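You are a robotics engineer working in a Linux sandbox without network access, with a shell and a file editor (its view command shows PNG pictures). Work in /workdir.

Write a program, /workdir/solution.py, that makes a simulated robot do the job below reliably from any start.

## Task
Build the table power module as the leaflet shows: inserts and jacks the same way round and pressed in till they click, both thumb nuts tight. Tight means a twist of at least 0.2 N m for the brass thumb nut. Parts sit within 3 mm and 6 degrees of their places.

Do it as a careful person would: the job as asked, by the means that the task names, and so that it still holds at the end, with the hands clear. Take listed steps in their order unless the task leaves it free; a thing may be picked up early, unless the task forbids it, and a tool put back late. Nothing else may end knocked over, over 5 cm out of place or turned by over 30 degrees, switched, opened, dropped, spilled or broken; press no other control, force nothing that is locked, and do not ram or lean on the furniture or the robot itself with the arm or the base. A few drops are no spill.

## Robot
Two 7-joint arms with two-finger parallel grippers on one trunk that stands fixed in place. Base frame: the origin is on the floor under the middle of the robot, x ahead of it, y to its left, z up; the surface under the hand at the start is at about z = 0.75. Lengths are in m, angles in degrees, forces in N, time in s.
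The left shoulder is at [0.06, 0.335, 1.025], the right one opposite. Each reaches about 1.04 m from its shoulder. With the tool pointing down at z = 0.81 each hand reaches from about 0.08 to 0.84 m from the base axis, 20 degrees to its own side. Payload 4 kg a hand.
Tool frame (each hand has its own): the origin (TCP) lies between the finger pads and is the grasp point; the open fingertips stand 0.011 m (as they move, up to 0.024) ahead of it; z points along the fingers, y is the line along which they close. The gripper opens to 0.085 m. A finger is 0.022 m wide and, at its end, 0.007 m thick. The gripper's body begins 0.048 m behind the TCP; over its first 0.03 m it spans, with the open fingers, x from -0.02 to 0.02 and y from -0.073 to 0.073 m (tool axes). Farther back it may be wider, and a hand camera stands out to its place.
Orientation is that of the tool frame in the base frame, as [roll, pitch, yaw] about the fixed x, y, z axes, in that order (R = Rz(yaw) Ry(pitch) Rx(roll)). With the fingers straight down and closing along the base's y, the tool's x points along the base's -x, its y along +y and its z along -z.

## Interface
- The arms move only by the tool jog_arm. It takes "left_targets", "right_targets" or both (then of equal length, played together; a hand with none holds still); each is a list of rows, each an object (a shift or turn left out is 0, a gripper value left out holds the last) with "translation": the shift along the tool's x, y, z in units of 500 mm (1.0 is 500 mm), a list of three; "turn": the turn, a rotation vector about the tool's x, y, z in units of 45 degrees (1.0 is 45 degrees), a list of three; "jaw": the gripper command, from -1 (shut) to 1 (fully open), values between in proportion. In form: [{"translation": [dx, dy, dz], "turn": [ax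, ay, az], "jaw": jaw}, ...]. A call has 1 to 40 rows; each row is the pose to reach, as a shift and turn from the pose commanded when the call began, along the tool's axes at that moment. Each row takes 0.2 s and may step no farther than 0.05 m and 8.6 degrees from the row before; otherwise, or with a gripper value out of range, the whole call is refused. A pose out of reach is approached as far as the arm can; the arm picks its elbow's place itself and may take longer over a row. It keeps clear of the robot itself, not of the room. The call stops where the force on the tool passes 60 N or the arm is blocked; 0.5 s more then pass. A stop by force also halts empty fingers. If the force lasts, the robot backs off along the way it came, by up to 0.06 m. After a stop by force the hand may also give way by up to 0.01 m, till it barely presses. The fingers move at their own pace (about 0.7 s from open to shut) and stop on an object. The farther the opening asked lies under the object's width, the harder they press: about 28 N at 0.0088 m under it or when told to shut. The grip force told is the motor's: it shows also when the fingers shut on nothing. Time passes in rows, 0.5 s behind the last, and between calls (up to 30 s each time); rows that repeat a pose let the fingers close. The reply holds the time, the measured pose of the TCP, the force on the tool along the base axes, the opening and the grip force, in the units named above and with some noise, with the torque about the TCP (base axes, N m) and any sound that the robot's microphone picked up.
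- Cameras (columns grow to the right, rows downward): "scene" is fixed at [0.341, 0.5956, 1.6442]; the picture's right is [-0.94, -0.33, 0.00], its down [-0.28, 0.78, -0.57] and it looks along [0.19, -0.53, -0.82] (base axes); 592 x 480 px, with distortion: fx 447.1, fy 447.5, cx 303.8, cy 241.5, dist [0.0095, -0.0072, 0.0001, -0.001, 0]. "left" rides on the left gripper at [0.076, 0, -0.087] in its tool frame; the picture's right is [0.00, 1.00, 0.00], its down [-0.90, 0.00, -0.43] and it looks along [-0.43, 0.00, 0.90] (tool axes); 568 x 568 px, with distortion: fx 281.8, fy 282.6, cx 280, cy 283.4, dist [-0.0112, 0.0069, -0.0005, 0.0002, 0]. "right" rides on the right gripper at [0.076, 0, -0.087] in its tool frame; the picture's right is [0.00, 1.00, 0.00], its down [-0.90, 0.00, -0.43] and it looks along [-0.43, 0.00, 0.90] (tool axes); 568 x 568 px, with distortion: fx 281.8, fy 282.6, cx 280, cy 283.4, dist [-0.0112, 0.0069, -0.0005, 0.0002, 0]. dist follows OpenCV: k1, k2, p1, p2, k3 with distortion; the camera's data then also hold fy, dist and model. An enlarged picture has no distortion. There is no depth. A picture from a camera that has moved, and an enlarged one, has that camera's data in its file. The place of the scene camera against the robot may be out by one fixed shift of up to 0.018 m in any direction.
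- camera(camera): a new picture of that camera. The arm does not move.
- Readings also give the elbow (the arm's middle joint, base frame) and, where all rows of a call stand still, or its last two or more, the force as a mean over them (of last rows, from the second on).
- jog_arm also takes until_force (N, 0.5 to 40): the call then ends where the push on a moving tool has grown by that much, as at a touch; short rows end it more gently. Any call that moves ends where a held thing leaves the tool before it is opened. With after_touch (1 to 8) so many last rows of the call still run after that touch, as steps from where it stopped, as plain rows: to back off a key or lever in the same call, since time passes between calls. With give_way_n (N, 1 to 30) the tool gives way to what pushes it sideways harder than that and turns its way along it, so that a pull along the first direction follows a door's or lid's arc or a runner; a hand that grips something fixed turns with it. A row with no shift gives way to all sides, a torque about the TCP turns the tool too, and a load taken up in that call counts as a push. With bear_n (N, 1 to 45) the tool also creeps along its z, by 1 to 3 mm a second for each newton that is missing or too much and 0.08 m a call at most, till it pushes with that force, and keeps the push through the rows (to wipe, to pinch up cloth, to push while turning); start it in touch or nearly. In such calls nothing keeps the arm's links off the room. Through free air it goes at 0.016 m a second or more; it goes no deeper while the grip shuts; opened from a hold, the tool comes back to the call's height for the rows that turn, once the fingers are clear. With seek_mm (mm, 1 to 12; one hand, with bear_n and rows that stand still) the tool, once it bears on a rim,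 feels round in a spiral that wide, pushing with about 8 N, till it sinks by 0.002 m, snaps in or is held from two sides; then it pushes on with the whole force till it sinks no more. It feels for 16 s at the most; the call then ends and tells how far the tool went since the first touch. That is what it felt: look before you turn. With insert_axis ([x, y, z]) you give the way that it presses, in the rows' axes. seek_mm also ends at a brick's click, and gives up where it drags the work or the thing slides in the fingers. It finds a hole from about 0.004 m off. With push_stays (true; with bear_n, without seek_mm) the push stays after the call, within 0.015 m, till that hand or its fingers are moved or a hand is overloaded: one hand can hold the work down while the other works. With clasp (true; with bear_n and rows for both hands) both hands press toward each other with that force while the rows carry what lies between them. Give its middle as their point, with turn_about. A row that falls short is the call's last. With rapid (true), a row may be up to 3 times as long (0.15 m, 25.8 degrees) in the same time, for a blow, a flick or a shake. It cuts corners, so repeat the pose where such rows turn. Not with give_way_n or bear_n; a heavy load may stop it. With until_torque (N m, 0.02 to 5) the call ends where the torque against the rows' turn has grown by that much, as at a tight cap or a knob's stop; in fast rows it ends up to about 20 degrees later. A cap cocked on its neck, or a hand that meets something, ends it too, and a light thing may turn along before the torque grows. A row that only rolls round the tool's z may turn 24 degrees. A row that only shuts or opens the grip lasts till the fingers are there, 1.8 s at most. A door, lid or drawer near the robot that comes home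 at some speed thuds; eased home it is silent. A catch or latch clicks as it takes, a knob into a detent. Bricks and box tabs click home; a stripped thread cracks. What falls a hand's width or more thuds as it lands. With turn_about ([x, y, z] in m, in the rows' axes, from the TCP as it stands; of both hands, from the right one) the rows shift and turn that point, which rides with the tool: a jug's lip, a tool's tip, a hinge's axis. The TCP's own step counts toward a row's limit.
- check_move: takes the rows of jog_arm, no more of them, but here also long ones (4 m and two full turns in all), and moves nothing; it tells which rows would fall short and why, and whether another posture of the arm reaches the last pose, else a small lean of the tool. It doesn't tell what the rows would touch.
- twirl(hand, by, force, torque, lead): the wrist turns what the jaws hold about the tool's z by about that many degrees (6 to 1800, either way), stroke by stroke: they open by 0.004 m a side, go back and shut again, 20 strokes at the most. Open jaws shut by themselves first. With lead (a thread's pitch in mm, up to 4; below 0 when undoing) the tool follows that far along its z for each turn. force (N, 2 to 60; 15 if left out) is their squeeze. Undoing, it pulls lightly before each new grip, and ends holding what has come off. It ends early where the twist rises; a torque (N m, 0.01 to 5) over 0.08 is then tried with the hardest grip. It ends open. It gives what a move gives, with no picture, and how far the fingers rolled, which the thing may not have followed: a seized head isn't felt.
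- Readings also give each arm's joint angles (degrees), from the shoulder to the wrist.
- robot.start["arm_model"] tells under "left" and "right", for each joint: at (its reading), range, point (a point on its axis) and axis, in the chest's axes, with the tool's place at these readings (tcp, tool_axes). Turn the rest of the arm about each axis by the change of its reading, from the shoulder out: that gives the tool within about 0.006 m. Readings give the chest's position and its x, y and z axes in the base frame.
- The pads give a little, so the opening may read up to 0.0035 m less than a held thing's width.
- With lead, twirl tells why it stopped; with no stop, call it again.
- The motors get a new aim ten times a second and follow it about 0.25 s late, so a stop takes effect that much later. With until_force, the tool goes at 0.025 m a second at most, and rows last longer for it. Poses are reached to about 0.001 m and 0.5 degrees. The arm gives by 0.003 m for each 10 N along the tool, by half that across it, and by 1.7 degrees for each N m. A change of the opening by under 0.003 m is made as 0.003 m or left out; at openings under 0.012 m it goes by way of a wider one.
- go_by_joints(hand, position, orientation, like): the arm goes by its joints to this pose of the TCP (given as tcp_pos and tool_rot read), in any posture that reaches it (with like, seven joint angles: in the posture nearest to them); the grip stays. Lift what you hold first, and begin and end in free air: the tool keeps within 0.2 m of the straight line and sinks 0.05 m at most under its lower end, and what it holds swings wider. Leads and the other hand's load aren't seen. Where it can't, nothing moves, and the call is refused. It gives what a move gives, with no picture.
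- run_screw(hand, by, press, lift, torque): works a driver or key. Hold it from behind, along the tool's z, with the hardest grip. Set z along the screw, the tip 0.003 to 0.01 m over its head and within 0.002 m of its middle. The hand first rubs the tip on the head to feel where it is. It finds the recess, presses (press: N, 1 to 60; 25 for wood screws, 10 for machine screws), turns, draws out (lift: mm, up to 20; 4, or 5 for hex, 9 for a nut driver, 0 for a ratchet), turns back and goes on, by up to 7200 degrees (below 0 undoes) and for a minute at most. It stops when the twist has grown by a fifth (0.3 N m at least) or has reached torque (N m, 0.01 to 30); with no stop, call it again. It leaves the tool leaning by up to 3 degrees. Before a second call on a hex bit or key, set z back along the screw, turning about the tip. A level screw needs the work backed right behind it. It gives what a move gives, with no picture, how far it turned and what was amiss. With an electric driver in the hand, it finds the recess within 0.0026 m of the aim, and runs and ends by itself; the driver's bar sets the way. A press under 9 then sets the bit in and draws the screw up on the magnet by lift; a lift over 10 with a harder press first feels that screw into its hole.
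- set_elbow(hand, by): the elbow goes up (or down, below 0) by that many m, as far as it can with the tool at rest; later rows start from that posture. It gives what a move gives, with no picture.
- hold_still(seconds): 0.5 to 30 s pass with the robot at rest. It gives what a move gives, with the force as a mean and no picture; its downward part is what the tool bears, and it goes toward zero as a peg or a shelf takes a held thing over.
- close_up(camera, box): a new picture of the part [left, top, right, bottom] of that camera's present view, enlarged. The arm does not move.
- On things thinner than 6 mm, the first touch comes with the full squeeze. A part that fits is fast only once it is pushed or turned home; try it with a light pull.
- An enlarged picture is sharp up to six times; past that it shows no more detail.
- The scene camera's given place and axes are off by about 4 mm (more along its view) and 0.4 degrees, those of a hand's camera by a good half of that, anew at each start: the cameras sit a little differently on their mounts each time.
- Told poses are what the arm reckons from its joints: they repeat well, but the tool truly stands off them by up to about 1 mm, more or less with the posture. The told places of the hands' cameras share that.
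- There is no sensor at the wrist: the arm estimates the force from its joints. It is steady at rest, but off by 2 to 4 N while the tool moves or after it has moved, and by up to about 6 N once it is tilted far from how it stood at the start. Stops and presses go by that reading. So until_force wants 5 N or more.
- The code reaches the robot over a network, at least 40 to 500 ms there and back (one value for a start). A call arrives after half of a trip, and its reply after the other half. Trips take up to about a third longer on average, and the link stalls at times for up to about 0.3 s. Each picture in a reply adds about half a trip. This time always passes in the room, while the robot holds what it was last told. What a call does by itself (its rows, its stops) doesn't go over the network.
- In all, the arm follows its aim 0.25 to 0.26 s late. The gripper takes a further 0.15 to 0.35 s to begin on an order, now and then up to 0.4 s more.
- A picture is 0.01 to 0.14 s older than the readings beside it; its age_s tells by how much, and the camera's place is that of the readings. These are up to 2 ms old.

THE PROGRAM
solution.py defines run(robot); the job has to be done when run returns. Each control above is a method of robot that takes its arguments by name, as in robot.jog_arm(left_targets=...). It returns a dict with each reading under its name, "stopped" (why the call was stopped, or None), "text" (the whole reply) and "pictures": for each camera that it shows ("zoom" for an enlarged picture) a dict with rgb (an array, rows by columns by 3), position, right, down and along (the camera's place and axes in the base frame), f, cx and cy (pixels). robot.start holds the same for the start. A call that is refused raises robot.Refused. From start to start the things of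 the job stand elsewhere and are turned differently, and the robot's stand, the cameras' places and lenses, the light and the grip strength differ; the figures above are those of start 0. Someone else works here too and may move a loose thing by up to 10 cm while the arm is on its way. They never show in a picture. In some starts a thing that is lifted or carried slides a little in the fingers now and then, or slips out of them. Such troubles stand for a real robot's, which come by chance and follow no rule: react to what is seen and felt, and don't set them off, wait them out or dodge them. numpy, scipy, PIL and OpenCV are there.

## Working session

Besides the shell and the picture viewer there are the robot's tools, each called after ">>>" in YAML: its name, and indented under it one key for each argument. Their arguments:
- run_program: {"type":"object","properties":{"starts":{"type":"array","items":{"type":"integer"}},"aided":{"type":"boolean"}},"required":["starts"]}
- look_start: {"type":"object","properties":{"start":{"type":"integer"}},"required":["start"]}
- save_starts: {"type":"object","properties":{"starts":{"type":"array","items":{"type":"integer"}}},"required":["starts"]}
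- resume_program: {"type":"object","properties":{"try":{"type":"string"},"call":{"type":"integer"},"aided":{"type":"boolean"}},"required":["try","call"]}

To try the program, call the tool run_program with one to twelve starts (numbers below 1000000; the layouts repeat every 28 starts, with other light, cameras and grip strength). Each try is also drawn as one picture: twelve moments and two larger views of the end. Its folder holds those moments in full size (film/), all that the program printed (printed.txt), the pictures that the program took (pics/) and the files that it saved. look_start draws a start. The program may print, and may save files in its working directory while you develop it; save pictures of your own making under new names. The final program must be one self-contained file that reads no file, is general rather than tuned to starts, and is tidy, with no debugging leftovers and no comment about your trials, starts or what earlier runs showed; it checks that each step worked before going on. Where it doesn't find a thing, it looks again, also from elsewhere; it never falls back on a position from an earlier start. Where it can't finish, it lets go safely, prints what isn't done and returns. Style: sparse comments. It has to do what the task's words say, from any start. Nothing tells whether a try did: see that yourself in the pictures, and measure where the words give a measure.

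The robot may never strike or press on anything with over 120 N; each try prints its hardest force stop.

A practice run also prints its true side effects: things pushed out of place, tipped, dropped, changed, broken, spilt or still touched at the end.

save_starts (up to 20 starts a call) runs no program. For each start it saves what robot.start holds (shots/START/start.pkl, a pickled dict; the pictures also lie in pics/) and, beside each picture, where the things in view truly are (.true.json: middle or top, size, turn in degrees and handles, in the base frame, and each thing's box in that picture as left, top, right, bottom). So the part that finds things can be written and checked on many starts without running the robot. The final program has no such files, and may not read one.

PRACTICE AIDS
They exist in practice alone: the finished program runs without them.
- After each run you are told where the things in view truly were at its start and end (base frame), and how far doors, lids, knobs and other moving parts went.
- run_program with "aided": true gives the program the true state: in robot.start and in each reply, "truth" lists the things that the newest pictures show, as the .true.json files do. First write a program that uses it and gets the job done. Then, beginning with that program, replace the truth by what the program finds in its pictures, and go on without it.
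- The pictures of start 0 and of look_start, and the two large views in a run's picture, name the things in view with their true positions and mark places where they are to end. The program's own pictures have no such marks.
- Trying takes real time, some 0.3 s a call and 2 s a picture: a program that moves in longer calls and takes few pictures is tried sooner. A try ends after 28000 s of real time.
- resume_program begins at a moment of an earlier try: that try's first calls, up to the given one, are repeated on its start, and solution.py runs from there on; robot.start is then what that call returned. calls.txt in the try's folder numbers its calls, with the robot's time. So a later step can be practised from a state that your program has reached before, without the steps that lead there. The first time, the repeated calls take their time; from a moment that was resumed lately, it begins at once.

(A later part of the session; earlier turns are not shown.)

>>> run_program:
  starts: [112,113,115,117,119,126]
  aided: true

```text
start 112: the program ran to its end; ended at 130 s after 94 calls; force stops 0; side effects: none; picture: runs/014_start112/film.png
truly, at the start (base frame, m): face frame middle [0.492, 0.05, 0.764], turned -90.0 degrees; switch insert middle [0.698, 0.12, 0.777], turned -63.0 degrees; socket insert middle [0.632, 0.375, 0.777], turned -59.0 degrees; socket insert middle [0.763, 0.309, 0.775], turned -55.0 degrees; socket insert middle [0.523, 0.315, 0.777], turned -121.0 degrees; charger insert middle [0.531, 0.446, 0.777], turned 119.0 degrees; data insert middle [0.674, -0.275, 0.777], turned 29.0 degrees; yellow data jack middle [0.631, -0.346, 0.765], turned -116.0 degrees; green data jack middle [0.497, -0.265, 0.765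], turned -60.0 degrees; brass thumb nut middle [0.461, 0.384, 0.765], turned -110.0 degrees; brass thumb nut middle [0.607, -0.191, 0.765], turned -131.0 degrees; power module channel middle [0.607, 0.059, 0.791], turned -90.0 degrees; green work board middle [0.597, 0.05, 0.754], turned -90.0 degrees
truly, at the end (base frame, m): face frame middle [0.492, 0.05, 0.764], turned -90.0 degrees; switch insert middle [0.698, 0.12, 0.777], turned -63.0 degrees; socket insert middle [0.632, 0.375, 0.777], turned -59.0 degrees; socket insert middle [0.763, 0.309, 0.775], turned -55.0 degrees; socket insert middle [0.523, 0.315, 0.777], turned -121.0 degrees; charger insert middle [0.531, 0.446, 0.777], turned 119.0 degrees; data insert middle [0.674, -0.275, 0.777], turned 29.0 degrees; yellow data jack middle [0.631, -0.346, 0.765], turned -116.0 degrees; green data jack middle [0.497, -0.265, 0.765], turned -60.0 degrees; brass thumb nut middle [0.461, 0.384, 0.765], turned -110.0 degrees; wireless charging pad middle [0.61, -0.575, 0.755], turned -90.0 degrees; mobile phone middle [0.6, -0.715, 0.754], turned -6.0 degrees
survey l 9 swing -1 [ 3. 19. -1. 70.  1. 82. -4.] [-2. -0. -1.  0.  0. -0.  0.]
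survey r 18 swing 1 [ 15.  22.  -1.  66.   3.  83. -16.] [-1. -0. -1.  0.  0. -0.  1.]
park l 23 swing 3 [-25.  12.  15. 102.  -3.  66.  11.] [12.  0. 15. -0. -3.  0.  5.]
park r 26 swing -4 [-22.  12.  19. 102.  -4.  66.  13.] [14.  0. 19.  0. -4.  0.  6.]
cal90 l 32 swing -15 [ 14.  45. -18.  63.  13.  74.  60.] [ -9.   1. -18.   0.  13.   1.  -8.]
cal180 l 37 swing 1 [ 25.  38.   3.  74.  -2.  68. -22.] [ 1. -0.  3.  1. -2. -0.  2.]
cal270 l 40 swing 17 [  33.   44.   24.   64.  -17.   75. -101.] [ 11.   1.  24.   1. -17.   1.  12.]
face f l 42 swing 15 [  49.   37.   25.   85.  -17.   61. -108.] [ 14.   1.  25.   1. -17.   1.  15.]
switch l 44 swing 19 [  24.   62.   23.   33.  -21.   88. -100.] [  5.  -0.  23.   2. -20.   1.   7.]
socket l 48 swing 6 [ 3. 65. 10. 26. -9. 88. -2.] [ 1. -0. 10.  0. -9.  0.  3.]
socket l 51 swing 13 [ 19.  31.  25.  98. -16.  55. -51.] [ 16.   1.  25.   1. -15.   2.  15.]
socket l 54 swing 10 [  4.  43.  16.  72. -11.  67. -16.] [  7.   0.  16.   0. -11.   1.   9.]
brass  l 59 swing -7 [-18.  24. -14. 108.   7.  49.  82.] [-11.   1. -14.  -0.   7.   0.  -6.]
charge l 65 swing 14 [  2.  34.  25.  93. -16.  58. -37.] [ 16.   1.  25.   1. -16.   2.  15.]
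park l 68 swing 6 [-18.  12.  24. 102.  -5.  67.  13.] [19.  1. 24.  0. -5.  0.  7.]
cal90 r 72 swing -11 [  36.   50.   16.   50.  -12.   81. -114.] [  6.  -0.  16.   1. -12.   0.   7.]
cal180 r 76 swing 4 [ 31.  45.  -4.  60.   2.  75. -34.] [-2. -0. -4.  1.  3. -0. -1.]
cal270 r 80 swing 20 [ 22.  52. -22.  49.  18.  81.  51.] [ -9.   1. -22.   0.  18.   1.  -8.]
brass  r 91 swing 4 [12. 42. -4. 74.  3. 64. -8.] [-3. -0. -4.  0.  3. -0. -2.]
green  r 96 swing 8 [ 15.  26. -16. 116.  55.  44.  64.] [-13.   1. -16.  -0.   7.   5.  -6.]
green  r 104 swing -23 [  63.   50.   32.  102.   37.   61. -134.] [ 20.   3.  32.   1. -17. -16.  16.]
data i r 108 swing 11 [  0.  49. -13.  60.  10.  72. -10.] [ -6.   1. -13.  -0.  10.   0.  -5.]
yellow r 113 swing 3 [-20.  42.  -3.  82. -34.  57. -77.] [-2.  0. -3. -0.  2. -1. -1.]
yellow r 120 swing 59 [-60.  71. -64.  83.  -2.  50.  94.] [-30.  19. -64.  -2.  61. -24. -41.]
wirele r 123 swing 27 [-38.  51. -33.  62.  26.  74.  75.] [-15.   4. -33.  -1.  26.   4. -15.]
mobile r 128 swing 10 [-39.  57. -10.  42.   9.  81.  -7.] [ -4.   1. -10.  -1.   9.   1.  -3.]
park r 130 swing 5 [-51.  13. -17. 101.   4.  66.   3.] [-14.   1. -17.  -1.   4.   0.  -4.]

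start 113: the program ran to its end; ended at 167 s after 95 calls; force stops 0; side effects: none; picture: runs/014_start113/film.png
truly, at the start (base frame, m): face frame middle [0.555, -0.088, 0.764], turned -93.0 degrees; switch insert middle [0.768, -0.059, 0.777], turned 24.0 degrees; socket insert middle [0.482, 0.174, 0.775], turned 7.0 degrees; socket insert middle [0.734, 0.34, 0.777], turned -70.0 degrees; socket insert middle [0.621, 0.313, 0.777], turned -144.0 degrees; charger insert middle [0.526, 0.286, 0.777], turned 116.0 degrees; data insert middle [0.532, -0.369, 0.777], turned -155.0 degrees; yellow data jack middle [0.776, -0.167, 0.765], turned -48.0 degrees; green data jack middle [0.735, -0.181, 0.765], turned -96.0 degrees; brass thumb nut middle [0.759, 0.279, 0.765], turned 64.0 degrees; brass thumb nut middle [0.697, -0.458, 0.761], turned -69.0 degrees; power module channel middle [0.657, -0.041, 0.791], turned -90.0 degrees; green work board middle [0.647, -0.05, 0.754], turned -90.0 degrees
truly, at the end (base frame, m): face frame middle [0.555, -0.088, 0.764], turned -93.0 degrees; switch insert middle [0.768, -0.059, 0.777], turned 24.0 degrees; socket insert middle [0.482, 0.174, 0.775], turned 7.0 degrees; socket insert middle [0.734, 0.34, 0.777], turned -70.0 degrees; socket insert middle [0.621, 0.313, 0.777], turned -144.0 degrees; charger insert middle [0.526, 0.286, 0.777], turned 116.0 degrees; data insert middle [0.532, -0.369, 0.777], turned -155.0 degrees; yellow data jack middle [0.776, -0.167, 0.765], turned -48.0 degrees; green data jack middle [0.735, -0.181, 0.765], turned -96.0 degrees; brass thumb nut middle [0.759, 0.279, 0.765], turned 64.0 degrees; brass thumb nut middle [0.697, -0.458, 0.761],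 turned -69.0 degrees; wireless charging pad middle [0.66, -0.675, 0.755], turned -90.0 degrees
survey l 8 swing -1 [ 4. 19. -0. 70.  0. 82. -3.] [-1. -0. -0.  0. -0. -0.  1.]
survey r 16 swing 2 [ 15.  22.  -2.  66.   3.  83. -16.] [-2. -0. -2.  0.  1. -0.  0.]
park l 27 swing 4 [-25.  12.  16. 102.  -4.  66.  12.] [12.  0. 16. -0. -4.  0.  5.]
park r 30 swing -4 [-23.  12.  18. 102.  -4.  67.  12.] [14.  0. 18.  0. -4.  0.  6.]
cal90 l 35 swing -17 [ 24.  61. -16.  29.  14.  91.  58.] [ -4.   0. -16.   1.  14.  -0.  -4.]
cal180 l 40 swing -3 [ 30.  52.  -1.  47.   1.  82. -30.] [-1. -0. -1.  1.  1. -0.  0.]
cal270 l 45 swing 11 [  32.   59.   15.   31.  -13.   90. -114.] [  3.  -1.  15.   2. -13.  -0.   5.]
socket l 55 swing 5 [ 27.  29.  12.  99.  -7.  53. -86.] [ 7. -0. 12.  1. -7.  0.  7.]
brass  l 58 swing 20 [   9.   65.   24.   26.  -22.   90. -127.] [  4.   0.  24.   1. -22.   1.   6.]
charge l 67 swing -12 [ -8.  32. -19.  96.  12.  55.  45.] [-14.   2. -19.  -1.  12.   1. -10.]
socket l 71 swing 1 [  3.  42.   3.  74.  -2.  64. -21.] [ 1. -0.  3.  0. -2.  0.  2.]
socket l 75 swing 14 [  4.  60.  18.  36. -15.  85. -80.] [  4.   0.  18.   0. -15.   1.   6.]
park l 79 swing 3 [-29.  12.  12. 102.  -3.  66.  11.] [ 9.  0. 12. -0. -3.  0.  4.]
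cal90 r 84 swing -15 [  28.   51.   20.   49.  -16.   82. -102.] [  7.   0.  20.   1. -16.   1.   8.]
cal180 r 88 swing 1 [ 22.  45.   1.  60.  -1.  75. -21.] [-0. -0.  1.  1. -1. -0.  1.]
cal270 r 94 swing 16 [ 14.  52. -18.  48.  14.  82.  63.] [ -7.   1. -18.   0.  14.   1.  -7.]
switch r 98 swing 8 [20. 64. -6. 28.  5. 77.  2.] [-2. -0. -6.  1.  5. -1. -1.]
face f r 104 swing -9 [ 34.  40.  15.  78. -11.  64. -93.] [  8.  -0.  15.   1. -11.   0.   9.]
yellow r 113 swing 12 [ 22.  66. -11.  31.  40.  80.  94.] [ -3.   0. -11.   1.  10.   1.  -2.]
yellow r 117 swing 13 [ 18.  57. -14.  52.  43.  63. 102.] [ -6.   1. -14.   0.  13.   3.  -5.]
green  r 128 swing 2 [ -1.  60.  -0.  43. -31.  78. -86.] [-1.  0. -0. -0.  0.  0.  0.]
green  r 138 swing 5 [24. 67. -2. 27. 32. 91. 79.] [-1. -1. -2.  1.  2. -1. -0.]
data i r 148 swing -17 [ 15.  33.  31.  95. -20.  58. -76.] [ 19.   2.  31.   1. -19.   3.  18.]
brass  r 155 swing 5 [-13.  55.  -4.  47.   4.  78.  52.] [-2.  0. -4. -1.  4.  0. -1.]
wirele r 162 swing -17 [-25.  63.  21.  29. -19.  89. -67.] [  4.   1.  21.  -1. -19.   2.   6.]
park r 167 swing -2 [-31.  12.   8. 102.  -2.  66.  11.] [ 6.  0.  8. -0. -2.  0.  3.]

start 115: the program ran to its end; ended at 161 s after 93 calls; force stops 0; side effects: none; picture: runs/014_start115/film.png
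truly, at the start (base frame, m): face frame middle [0.459, 0.094, 0.764], turned 105.0 degrees; switch insert middle [0.704, -0.076, 0.777], turned 102.0 degrees; socket insert middle [0.717, 0.06, 0.777], turned 19.0 degrees; socket insert middle [0.594, 0.259, 0.777], turned 82.0 degrees; socket insert middle [0.729, 0.349, 0.777], turned -145.0 degrees; charger insert middle [0.637, 0.322, 0.777], turned -83.0 degrees; data insert middle [0.431, -0.341, 0.775], turned 100.0 degrees; yellow data jack middle [0.548, -0.208, 0.765], turned 148.0 degrees; green data jack middle [0.509, -0.369, 0.765], turned -174.0 degrees; brass thumb nut middle [0.432, 0.312, 0.761], turned 154.0 degrees; brass thumb nut middle [0.527, -0.137, 0.765], turned -17.0 degrees; power module channel middle [0.607, 0.009, 0.791], turned -90.0 degrees; green work board middle [0.597, 0.0, 0.754], turned -90.0 degrees
truly, at the end (base frame, m): face frame middle [0.459, 0.094, 0.764], turned 105.0 degrees; socket insert middle [0.594, 0.259, 0.777], turned 82.0 degrees; socket insert middle [0.729, 0.349, 0.777], turned -145.0 degrees; charger insert middle [0.637, 0.322, 0.777], turned -83.0 degrees; data insert middle [0.431, -0.341, 0.775], turned 100.0 degrees; yellow data jack middle [0.548, -0.208, 0.765], turned 148.0 degrees; green data jack middle [0.509, -0.369, 0.765], turned -174.0 degrees; brass thumb nut middle [0.432, 0.312, 0.761], turned 154.0 degrees; brass thumb nut middle [0.527, -0.137, 0.765], turned -17.0 degrees; mobile phone middle [0.6, -0.765, 0.754], turned -6.0 degrees; tea towel middle [0.696, 0.715, 0.753], its own corners [[0.57, 0.815, 0.751], [0.569, 0.809, 0.753], [0.577, 0.81, 0.754], [0.58, 0.813, 0.757]], 26% lying open
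survey l 8 swing -0 [ 4. 19.  1. 70.  0. 82. -4.] [-0. -0.  1.  0. -0. -0.  1.]
survey r 17 swing 2 [ 14.  22.  -2.  66.   3.  83. -16.] [-2. -0. -2.  0.  1. -0.  0.]
park l 29 swing 4 [-24.  12.  17. 102.  -4.  66.  12.] [13.  0. 17.  0. -4.  0.  5.]
park r 33 swing -4 [-23.  12.  18. 102.  -4.  66.  12.] [13.  0. 18.  0. -4.  0.  5.]
cal90 l 39 swing -15 [ 19.  48. -17.  57.  13.  77.  56.] [ -8.   1. -17.   0.  13.   0.  -7.]
cal180 l 45 swing 1 [ 29.  41.   3.  68.  -2.  70. -26.] [ 1. -0.  3.  1. -2. -0.  2.]
cal270 l 50 swing 17 [  36.   47.   24.   58.  -18.   78. -106.] [ 10.   1.  24.   1. -18.   1.  11.]
socket l 54 swing 13 [ 26.  64.  17.  28. -15.  86. -78.] [  3.  -1.  17.   2. -15.   0.   5.]
face f l 58 swing 12 [ 46.  32.  22.  95. -13.  56. -98.] [ 14.   1.  22.   1. -14.   1.  13.]
socket l 62 swing 13 [ 19.  39.  20.  80. -15.  63. -70.] [ 11.   1.  20.   1. -14.   1.  12.]
brass  l 66 swing 9 [ 22.  20.  24. 115. -12.  47. -71.] [ 18.   1.  24.   1. -11.   1.  13.]
charge l 70 swing 16 [ 12.  45.  23.  70. -17.  68. -72.] [ 11.   1.  23.   1. -17.   1.  12.]
socket l 77 swing -6 [-3. 59. -4. 39.  4. 83. 40.] [-2.  0. -4. -0.  4. -0. -1.]
park l 81 swing 4 [-25.  12.  16. 102.  -4.  66.  12.] [12.  0. 16.  0. -4.  0.  5.]
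cal90 r 85 swing -12 [  34.   47.   18.   58.  -13.   77. -109.] [  7.  -0.  18.   1. -13.   1.   8.]
cal180 r 90 swing 3 [ 26.  41.  -3.  68.   2.  71. -29.] [-2. -0. -3.  0.  2. -0. -1.]
cal270 r 95 swing 19 [ 17.  49. -23.  57.  18.  78.  54.] [-10.   2. -23.  -0.  18.   1.  -9.]
switch r 107 swing -16 [  26.   64.   20.   27.  -18.   90. -151.] [  4.  -1.  20.   2. -18.  -0.   5.]
brass  r 118 swing 25 [  1.  40. -37.  87.  26.  62.  71.] [-22.   5. -37.  -1.  26.   4. -21.]
yellow r 122 swing 15 [ 10.  31. -27. 108.  62.  46.  72.] [-20.   3. -27.  -0.  15.  10. -11.]
yellow r 128 swing 54 [-21.  77. -54.  46.   3. 106. 118.] [-16.   9. -54.  -1.  40.  -7. -23.]
data i r 132 swing 30 [-42.  32. -58. 112.  34.  55. 122.] [-41.  12. -58.  -1.  33.   8. -33.]
green  r 140 swing 8 [-5. 50. -9. 65. 11. 95.  6.] [-5.  1. -9. -0.  5.  1. -4.]
green  r 143 swing 7 [-9. 50. -8. 66.  4. 94. -5.] [-4.  0. -8. -0.  5.  0. -3.]
wirele r 152 swing -29 [ -13.   53.   37.   58.  -30.   77. -144.] [ 15.   3.  37.   0. -29.   5.  17.]
mobile r 157 swing -15 [-35.  64.  19.  28. -17.  90. -52.] [  4.   1.  19.  -2. -17.   2.   5.]
park r 161 swing -1 [-32.  12.   6. 102.  -2.  66.   9.] [ 5.  0.  6. -0. -1.  0.  2.]

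start 117: the program ran to its end; ended at 180 s after 104 calls; force stops 0; side effects: none; picture: runs/014_start117/film.png
truly, at the start (base frame, m): face frame middle [0.491, 0.182, 0.764], turned -102.0 degrees; switch insert middle [0.81, -0.118, 0.776], turned 133.0 degrees; socket insert middle [0.765, 0.385, 0.777], turned 115.0 degrees; socket insert middle [0.761, 0.193, 0.777], turned 51.0 degrees; socket insert middle [0.578, 0.56, 0.775], turned -151.0 degrees; charger insert middle [0.496, 0.483, 0.777], turned -56.0 degrees; data insert middle [0.533, -0.063, 0.777], turned -18.0 degrees; yellow data jack middle [0.555, -0.247, 0.765], turned -81.0 degrees; green data jack middle [0.483, -0.097, 0.763], turned -180.0 degrees; brass thumb nut middle [0.789, 0.503, 0.765], turned 74.0 degrees; brass thumb nut middle [0.624, -0.239, 0.765], turned 151.0 degrees; power module channel middle [0.657, 0.159, 0.791], turned -90.0 degrees; green work board middle [0.647, 0.15, 0.754], turned -90.0 degrees; power module leaflet middle [0.907, 0.15, 0.883], turned -90.0 degrees
truly, at the end (base frame, m): face frame middle [0.491, 0.182, 0.764], turned -102.0 degrees; switch insert middle [0.81, -0.118, 0.776], turned 133.0 degrees; socket insert middle [0.765, 0.385, 0.777], turned 115.0 degrees; socket insert middle [0.761, 0.193, 0.777], turned 51.0 degrees; socket insert middle [0.578, 0.56, 0.775], turned -151.0 degrees; charger insert middle [0.496, 0.483, 0.777], turned -56.0 degrees; data insert middle [0.533, -0.063, 0.777], turned -18.0 degrees; yellow data jack middle [0.555, -0.247, 0.765], turned -81.0 degrees; green data jack middle [0.483, -0.097, 0.763], turned -180.0 degrees; brass thumb nut middle [0.789, 0.503, 0.765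], turned 74.0 degrees; brass thumb nut middle [0.624, -0.239, 0.765], turned 151.0 degrees; mobile phone middle [0.65, -0.615, 0.754], turned -6.0 degrees; wireless charging pad middle [0.66, -0.475, 0.755], turned -90.0 degrees
 l 8 swing -2 [ 2. 19. -2. 70.  1. 82. -4.] [-2. -0. -2. -0.  1.  0.  0.]
survey r 17 swing 0 [ 16.  22.   1.  66.   2.  83. -16.] [-0. -0.  1.  0. -1. -0.  1.]
park l 25 swing 3 [-26.  12.  14. 102.  -4.  66.  12.] [11.  0. 14. -0. -3.  0.  4.]
park r 28 swing -5 [-21.  12.  20. 102.  -5.  66.  14.] [16.  0. 20.  0. -5.  0.  6.]
cal90 l 34 swing -13 [  4.  48. -15.  57.  11.  77.  73.] [ -7.   1. -15.  -0.  11.   0.  -6.]
cal180 l 38 swing 3 [ 15.  40.   5.  69.  -3.  70. -10.] [ 2. -0.  5.  0. -4. -0.  3.]
cal270 l 42 swing 19 [ 22.  48.  26.  58. -19.  78. -90.] [ 10.   1.  26.   1. -19.   2.  12.]
face f l 50 swing -12 [  4.  31. -22.  97.  14.  54.  65.] [-15.   2. -22.  -0.  14.   1. -12.]
socket l 58 swing 18 [ 15.  64.  22.  29. -20.  84. -88.] [  4.  -0.  22.   1. -20.   1.   6.]
socket l 61 swing 25 [   1.   65.   30.   26.  -27.   89. -141.] [  5.   1.  30.   1. -27.   2.   7.]
charge l 71 swing -14 [-36.  32. -24.  96.  15.  55.  96.] [-17.   3. -24.  -1.  16.   2. -13.]
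brass  l 78 swing 4 [-12.  65.   7.  25.  -7.  81. -19.] [ 1.  0.  7. -0. -7.  1.  2.]
socket l 84 swing 24 [  -7.   45.   34.   73.  -25.   69. -124.] [ 17.   3.  34.   0. -25.   4.  18.]
park l 90 swing 2 [-30.  12.   9. 101.  -2.  66.  10.] [ 6.  0.  9. -0. -2.  0.  3.]
cal90 r 94 swing -13 [  38.   62.   17.   27.  -16.   83. -121.] [  3.  -1.  17.   2. -16.  -0.   5.]
cal180 r 99 swing -2 [ 38.  61.   5.  27.  -5.  89. -36.] [ 1. -1.  5.  2. -5. -1.  2.]
cal270 r 103 swing 9 [34. 61. -7. 28.  6. 82. 53.] [-2. -1. -7.  2.  6. -1. -1.]
data i r 114 swing 3 [27. 39. -3. 79.  2. 62. 30.] [-2. -0. -3.  0.  2. -0. -1.]
green  r 120 swing 4 [ 36.  24.  -7. 119.  59.  27.  85.] [-6. -0. -7.  0.  4.  2. -3.]
green  r 129 swing -12 [  76.   40.   20.  127.   92.   46. -163.] [ 14.   1.  20.   1.  -1. -12.  -1.]
switch r 134 swing 48 [  7.  69. -48.  27.  47.  76.  31.] [ -9.   5. -48.  -1.  47.   5. -11.]
brass  r 143 swing 11 [   2.   44.  -14.   71.   11.   67. -160.] [ -8.   1. -14.  -0.  11.   1.  -7.]
yellow r 153 swing 41 [ -0.  53. -52.  82.  61.  91.  34.] [-27.  11. -52.  -1.  31.  21. -21.]
yellow r 161 swing 12 [  31.   54.  -13.   82.   59.   91. -146.] [ -8.   1. -13.   0.   8.   6.  -5.]
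wirele r 170 swing 56 [-36.  62. -64.  57.  53.  86.  97.] [-22.  13. -64.  -2.  53.  13. -27.]
mobile r 176 swing 38 [-38.  61. -41.  43.  35.  84. -14.] [-13.   6. -41.  -2.  35.   5. -14.]
park r 180 swing 21 [-79.  21. -56. 100.  18.  69. -12.] [-43.   9. -56.  -2.  18.   3. -18.]

start 119: the program ran to its end; ended at 147 s after 100 calls; force stops 0; side effects: cup was pushed out of place; cup was pushed out of place; cup was pushed out of place; cup was pushed out of place; cup was pushed out of place; cup was pushed out of place; picture: runs/014_start119/film.png
truly, at the start (base frame, m): face frame middle [0.492, -0.05, 0.764], turned -90.0 degrees; switch insert middle [0.761, -0.306, 0.775], turned 27.0 degrees; socket insert middle [0.697, 0.079, 0.777], turned 110.0 degrees; socket insert middle [0.632, 0.329, 0.777], turned -141.0 degrees; socket insert middle [0.471, 0.284, 0.777], turned -131.0 degrees; charger insert middle [0.766, 0.227, 0.774], turned 111.0 degrees; data insert middle [0.626, -0.343, 0.777], turned 81.0 degrees; yellow data jack middle [0.725, -0.147, 0.765], turned -170.0 degrees; green data jack middle [0.523, -0.269, 0.765], turned 109.0 degrees; brass thumb nut middle [0.497, 0.357, 0.761], turned -68.0 degrees; brass thumb nut middle [0.584, -0.266, 0.765], turned 16.0 degrees; power module channel middle [0.607, -0.041, 0.791], turned -90.0 degrees; green work board middle [0.597, -0.05, 0.754], turned -90.0 degrees; power module leaflet middle [0.857, -0.05, 0.883], turned -90.0 degrees
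truly, at the end (base frame, m): face frame middle [0.492, -0.05, 0.764], turned -90.0 degrees; switch insert middle [0.761, -0.306, 0.775], turned 27.0 degrees; socket insert middle [0.697, 0.079, 0.777], turned 110.0 degrees; socket insert middle [0.632, 0.329, 0.777], turned -141.0 degrees; socket insert middle [0.471, 0.284, 0.777], turned -131.0 degrees; charger insert middle [0.766, 0.227, 0.774], turned 111.0 degrees; data insert middle [0.626, -0.343, 0.777], turned 81.0 degrees; green data jack middle [0.523, -0.269, 0.765], turned 109.0 degrees; brass thumb nut middle [0.497, 0.357, 0.761], turned -68.0 degrees; wireless charging pad middle [0.61, -0.675, 0.755], turned -90.0 degrees; tea towel middle [0.696, 0.665, 0.753], its own corners [[0.57, 0.765, 0.751], [0.569, 0.759, 0.753], [0.577, 0.76, 0.754], [0.58, 0.763, 0.757]], 26% lying open
y l 8 swing -1 [ 3. 19. -2. 70.  1. 82. -4.] [-2.  0. -2.  0.  0. -0.  0.]
survey r 17 swing 1 [ 16.  22.  -0.  66.   3.  83. -16.] [-1. -0. -0.  0.  0. -0.  1.]
park l 24 swing 3 [-26.  12.  15. 102.  -3.  66.  11.] [11.  0. 15. -0. -3.  0.  5.]
park r 28 swing -5 [-22.  12.  19. 102.  -4.  66.  13.] [15.  0. 19.  0. -4.  0.  6.]
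cal90 l 34 swing -17 [ 23.  52. -19.  49.  15.  81.  52.] [ -7.   1. -19.   1.  15.   0.  -7.]
cal180 l 39 swing -1 [ 32.  45.   0.  60.  -0.  75. -32.] [-0. -0.  0.  1. -0. -0.  1.]
cal270 l 43 swing 15 [  38.   51.   20.   50.  -16.   82. -112.] [  7.  -0.  20.   1. -15.   1.   8.]
face f l 51 swing -18 [ 29.  46. -24.  70.  18.  68.  47.] [-12.   2. -24.   0.  18.   1. -12.]
socket l 54 swing -28 [ 16.  65. -27.  28.  24.  90. 101.] [ -6.   1. -27.   1.  25.   1.  -6.]
charge l 63 swing 5 [   9.   64.    8.   26.   -7.   86. -118.] [ 1. -0.  8.  1. -7. -0.  2.]
socket l 73 swing -34 [-30.  38. -57. 103.  36.  60.  97.] [-38.  12. -57.  -1.  36.   9. -33.]
socket l 83 swing 9 [   7.   43.   13.   72.  -10.   66. -114.] [  6.   0.  13.   0. -10.   0.   8.]
brass  l 92 swing -21 [-28.  32. -38. 101.  23.  55.  50.] [-26.   6. -38.  -1.  23.   4. -21.]
park l 97 swing -4 [-48.  13. -13. 101.   3.  66.   5.] [-11.   1. -13.  -1.   3.   0.  -3.]
cal90 r 101 swing -12 [  30.   44.   18.   64.  -13.   74. -103.] [  8.   0.  18.   1. -13.   1.   9.]
cal180 r 105 swing 3 [ 22.  38.  -3.  73.   2.  68. -26.] [-2. -0. -3.  0.  2. -0. -1.]
cal270 r 109 swing 19 [ 11.  46. -24.  63.  18.  74.  57.] [-12.   2. -24.  -0.  18.   1. -11.]
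yellow r 114 swing 25 [ -0.  47. -34.  81.  54.  38. 128.] [-19.   5. -34.  -1.  40.  10. -27.]
yellow r 116 swing 26 [ -1.  47. -34.  82.  55.  37. 130.] [-19.   5. -34.  -1.  42.  10. -29.]
pinche r 120 swing 36 [  6.  81. -34.  21.  48.  22. 113.] [ -5.   2. -34.   0.  48.   2. -16.]
brass  r 127 swing -1 [  9.  37.   3.  82.  -2.  61. -27.] [ 1. -0.  3.  0. -2. -0.  2.]
green  r 130 swing 1 [ -7.  43.   1.  80. -23.  78. -41.] [-0.  0.  1. -0. -0.  0.  1.]
green  r 131 swing -1 [ -8.  41.   2.  84. -27.  75. -44.] [ 1.  0.  2. -0. -1.  1.  1.]
switch r 134 swing -22 [   7.   65.   26.   26.  -23.   91. -121.] [  4.   0.  26.   1. -23.   1.   6.]
data i r 139 swing -3 [  2.  42.   6.  73.  -4.  65. -24.] [ 3. -0.  6.  0. -4.  0.  4.]
wirele r 143 swing -6 [-29.  54.   9.  48.  -8.  79.  -7.] [ 3.  0.  9. -1. -8.  1.  4.]
park r 147 swing -2 [-31.  12.   8. 102.  -2.  66.   9.] [ 6.  0.  8. -0. -2.  0.  3.]

start 126: the program ran to its end; ended at 152 s after 96 calls; force stops 0; side effects: none; picture: runs/014_start126/film.png
truly, at the start (base frame, m): face frame middle [0.542, 0.0, 0.764], turned -90.0 degrees; switch insert middle [0.606, -0.32, 0.777], turned -29.0 degrees; socket insert middle [0.493, 0.241, 0.777], turned -92.0 degrees; socket insert middle [0.765, 0.354, 0.777], turned -36.0 degrees; socket insert middle [0.615, 0.269, 0.777], turned 148.0 degrees; charger insert middle [0.532, 0.36, 0.777], turned -44.0 degrees; data insert middle [0.696, -0.243, 0.777], turned 79.0 degrees; yellow data jack middle [0.746, 0.014, 0.765], turned 66.0 degrees; green data jack middle [0.676, -0.419, 0.758], turned -90.0 degrees; brass thumb nut middle [0.622, 0.414, 0.763], turned 174.0 degrees; brass thumb nut middle [0.78, -0.145, 0.765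], turned 58.0 degrees; power module channel middle [0.657, 0.009, 0.791], turned -90.0 degrees; green work board middle [0.647, 0.0, 0.754], turned -90.0 degrees
truly, at the end (base frame, m): face frame middle [0.542, 0.0, 0.764], turned -90.0 degrees; switch insert middle [0.606, -0.32, 0.777], turned -29.0 degrees; socket insert middle [0.493, 0.241, 0.777], turned -92.0 degrees; socket insert middle [0.765, 0.354, 0.777], turned -36.0 degrees; socket insert middle [0.615, 0.269, 0.777], turned 148.0 degrees; charger insert middle [0.532, 0.36, 0.777], turned -44.0 degrees; data insert middle [0.696, -0.243, 0.777], turned 79.0 degrees; yellow data jack middle [0.746, 0.014, 0.765], turned 66.0 degrees; green data jack middle [0.676, -0.419, 0.758], turned -90.0 degrees; brass thumb nut middle [0.622, 0.414, 0.763], turned 174.0 degrees; brass thumb nut middle [0.78, -0.145, 0.765], turned 58.0 degrees; wireless charging pad middle [0.66, -0.625, 0.755], turned -90.0 degrees; mobile phone middle [0.65, -0.765, 0.754], turned -6.0 degrees
survey l 8 swing -1 [ 3. 19. -2. 70.  1. 82. -4.] [-2. -0. -2.  0.  0. -0.  0.]
survey r 16 swing 1 [ 16.  22.  -0.  66.   3.  84. -16.] [-1. -0. -0.  0. -0. -0.  1.]
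park l 25 swing 3 [-26.  12.  14. 102.  -4.  66.  12.] [11.  0. 14. -0. -3.  0.  5.]
park r 28 swing -5 [-22.  13.  19. 102.  -5.  66.  13.] [15.  0. 19.  0. -5.  0.  6.]
cal90 l 35 swing -17 [ 19.  56. -17.  40.  14.  86.  60.] [ -6.   1. -17.   0.  14.   0.  -5.]
cal180 l 39 swing -1 [ 26.  48.   0.  55.  -0.  77. -25.] [-1. -0.  0.  1. -0. -0.  1.]
cal270 l 43 swing 14 [  30.   55.   18.   41.  -15.   86. -108.] [  5.  -0.  18.   2. -15.   0.   7.]
face f l 46 swing 11 [  43.   45.   17.   67.  -13.   69. -108.] [  8.  -0.  17.   1. -13.   1.   9.]
yellow l 49 swing -6 [ 11.  69.  -2.  25. -31.  80. -68.] [-1. -0. -2.  1.  2. -0.  0.]
yellow l 51 swing -3 [ 12.  68.  -0.  27. -32.  80. -82.] [-1. -0. -0.  1.  0. -0.  1.]
socket l 62 swing -0 [ 12.  28.   1. 100.  -1.  52. -32.] [-0. -0.  1.  0. -0. -0.  1.]
socket l 66 swing -7 [ 2. 42. -8. 74.  6. 65.  9.] [-5.  0. -8. -0.  6.  0. -4.]
socket l 72 swing -28 [ -7.  66. -28.  26.  26.  88. 123.] [ -6.   2. -28.  -1.  26.   2.  -6.]
charge l 75 swing -12 [-17.  32. -20.  94.  13.  56.  65.] [-14.   2. -20.  -1.  13.   1. -11.]
brass  l 78 swing -14 [-18.  45. -19.  71.  14.  67.  72.] [-10.   2. -19.  -1.  14.   1.  -9.]
park l 84 swing 1 [-32.  12.   6. 102.  -1.  66.   9.] [ 4.  0.  6. -0. -1.  0.  2.]
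cal90 r 88 swing -14 [  30.   54.   19.   42.  -15.   85. -108.] [  5.  -0.  19.   1. -15.   0.   7.]
cal180 r 92 swing 1 [ 26.  48.   0.  54.  -0.  78. -25.] [-1. -0.  0.  1. -0. -0.  1.]
cal270 r 96 swing 17 [ 19.  56. -17.  40.  14.  85.  60.] [ -6.   1. -17.   1.  14.   0.  -5.]
brass  r 99 swing 18 [ 11.  65. -17.  26.  16.  80.  75.] [ -4.   0. -17.   1.  16.  -0.  -4.]
data i r 109 swing -19 [  17.   54.   24.   51.  -20.   78. -140.] [  9.   1.  24.   1. -20.   2.  11.]
switch r 115 swing 7 [ -4.  39. -10.  79.   7.  62.  -1.] [ -6.   1. -10.  -0.   7.   0.  -5.]
green  r 120 swing 3 [-20.  65.  -1.  31. -24. 101. -56.] [-1.  0. -1. -1.  1.  1. -0.]
green  r 127 swing 8 [ 2. 53. -9. 59. 38. 77. 69.] [-4.  0. -9. -0.  7.  2. -3.]
wirele r 138 swing -26 [ -17.   60.   31.   40.  -26.   85. -134.] [  9.   2.  31.   0. -26.   3.  11.]
mobile r 148 swing 8 [-37.  66.  -5.  24.   5.  83.  99.] [-1.  1. -5. -2.  5.  1. -1.]
park r 152 swing -3 [-27.  12.  13. 102.  -3.  67.  10.] [10.  0. 13. -0. -3.  0.  4.]
```

View /workdir/runs/014_start119/film.png

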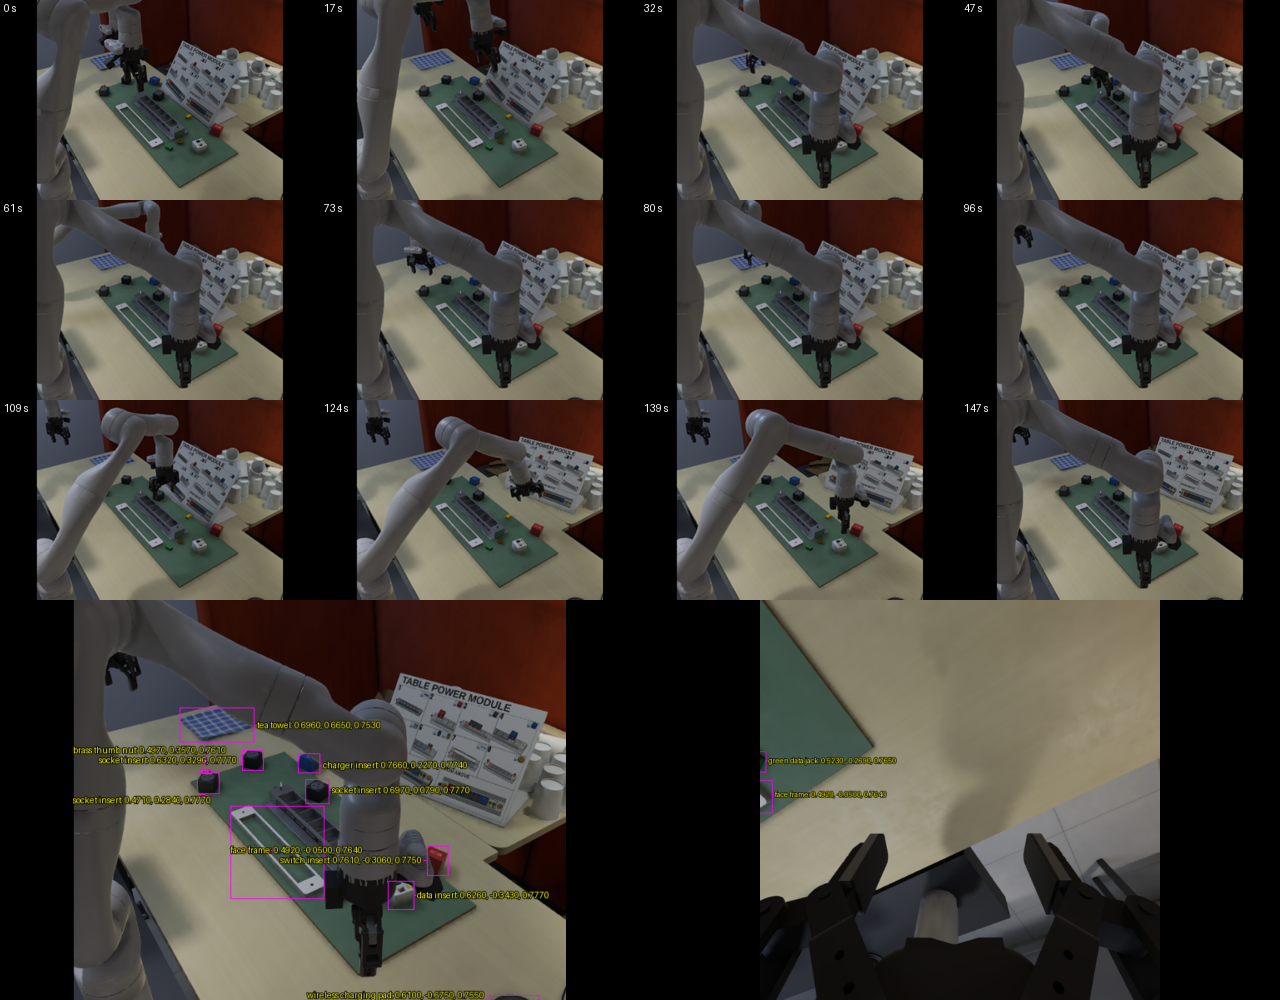

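```bash
cd /workdir; python3 - <<'E'
import pickle
d=pickle.load(open('runs/014_start119/log.pkl','rb'))
for t in d['truth']:
    if 'cup' in t['name']: print(t)
print([(l['call'],l['tag']) for l in d['log']][:30])
E
ls runs/014_start119/pics | grep png | head -40 | tr '\n' ' '
```

```text
{'name': 'pinched used paper cup', 'centre': [1.225, -0.191, 0.798], 'size': [0.08, 0.08, 0.092], 'yaw': -79.0, 'tilt': 177, 'foot_top_z': [0.749, 0.846]}
{'name': 'used paper cup', 'centre': [1.153, -0.311, 0.796], 'size': [0.08, 0.08, 0.092], 'yaw': 128.0, 'tilt': 180, 'foot_top_z': [0.75, 0.842]}
[(3, 'survey'), (4, 'tile'), (5, 'tile'), (6, 'survey'), (7, 'tile'), (8, 'tile'), (9, 'far'), (10, 'far'), (11, 'far'), (12, 'far'), (13, 'far'), (14, 'far'), (15, 'far'), (16, 'far'), (17, 'far'), (18, 'far'), (23, 'cal'), (24, 'calz'), (26, 'cal'), (27, 'calz'), (29, 'cal'), (30, 'calz'), (34, 'hover'), (35, 'near'), (37, 'hover'), (38, 'near'), (42, 'hover'), (43, 'near'), (47, 'hover'), (48, 'near')]
000_left.png 000_right.png 000_scene.png 005_left.png 006_zoom.png 007_zoom.png 008_right.png 009_zoom.png 010_zoom.png 011_zoom.png 012_zoom.png 013_zoom.png 014_zoom.png 015_zoom.png 016_zoom.png 017_zoom.png 018_zoom.png 019_zoom.png 020_zoom.png 027_left.png 028_zoom.png 031_left.png 032_zoom.png 034_left.png 035_zoom.png 040_left.png 041_zoom.png 044_left.png 045_zoom.png 050_left.png 051_zoom.png 057_left.png 058_zoom.png 063_left.png 064_zoom.png 069_left.png 070_zoom.png 076_right.png 077_zoom.png 079_right.png 
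```

```bash
cd /workdir; cat > tools/data.py <<'E'
import pickle,glob,cv2,numpy as np,os
def load(run):
    d=pickle.load(open(f'{run}/log.pkl','rb'))
    files=sorted(f for f in glob.glob(f'{run}/pics/*.png') if not os.path.basename(f).startswith('000_') and 'scene' not in f)
    for l,f in zip(d['log'],files):
        assert ('zoom' in f)==l['zoom'],f
        l['file']=f
    return d
def pic(l): return dict(l['pic'],rgb=cv2.imread(l['file'])[:,:,::-1].copy())
def sheet(ims,cols,size,out):
    ims=[cv2.resize(np.ascontiguousarray(i),(size,size),interpolation=cv2.INTER_AREA) for i in ims]
    ims+=[0*ims[0]]*(-len(ims)%cols)
    cv2.imwrite(out,np.vstack([np.hstack(ims[i:i+cols]) for i in range(0,len(ims),cols)])[:,:,::-1])
E
python3 - <<'E'
import sys; sys.path.insert(0,'/workdir/tools')
from data import *
ims=[];far=[]
for r in sorted(glob.glob('runs/014_*')):
    d=load(r)
    ims+=[pic(l)['rgb'] for l in d['log'] if l['tag']=='survey']
    far+=[pic(l)['rgb'] for l in d['log'] if l['tag']=='far' and any(k in l['thing']['name'] for k in ('insert','jack','nut'))]
sheet(ims,4,480,'view/a.png'); sheet(far,10,190,'view/b.png')
E
```

```text
(no output)
```

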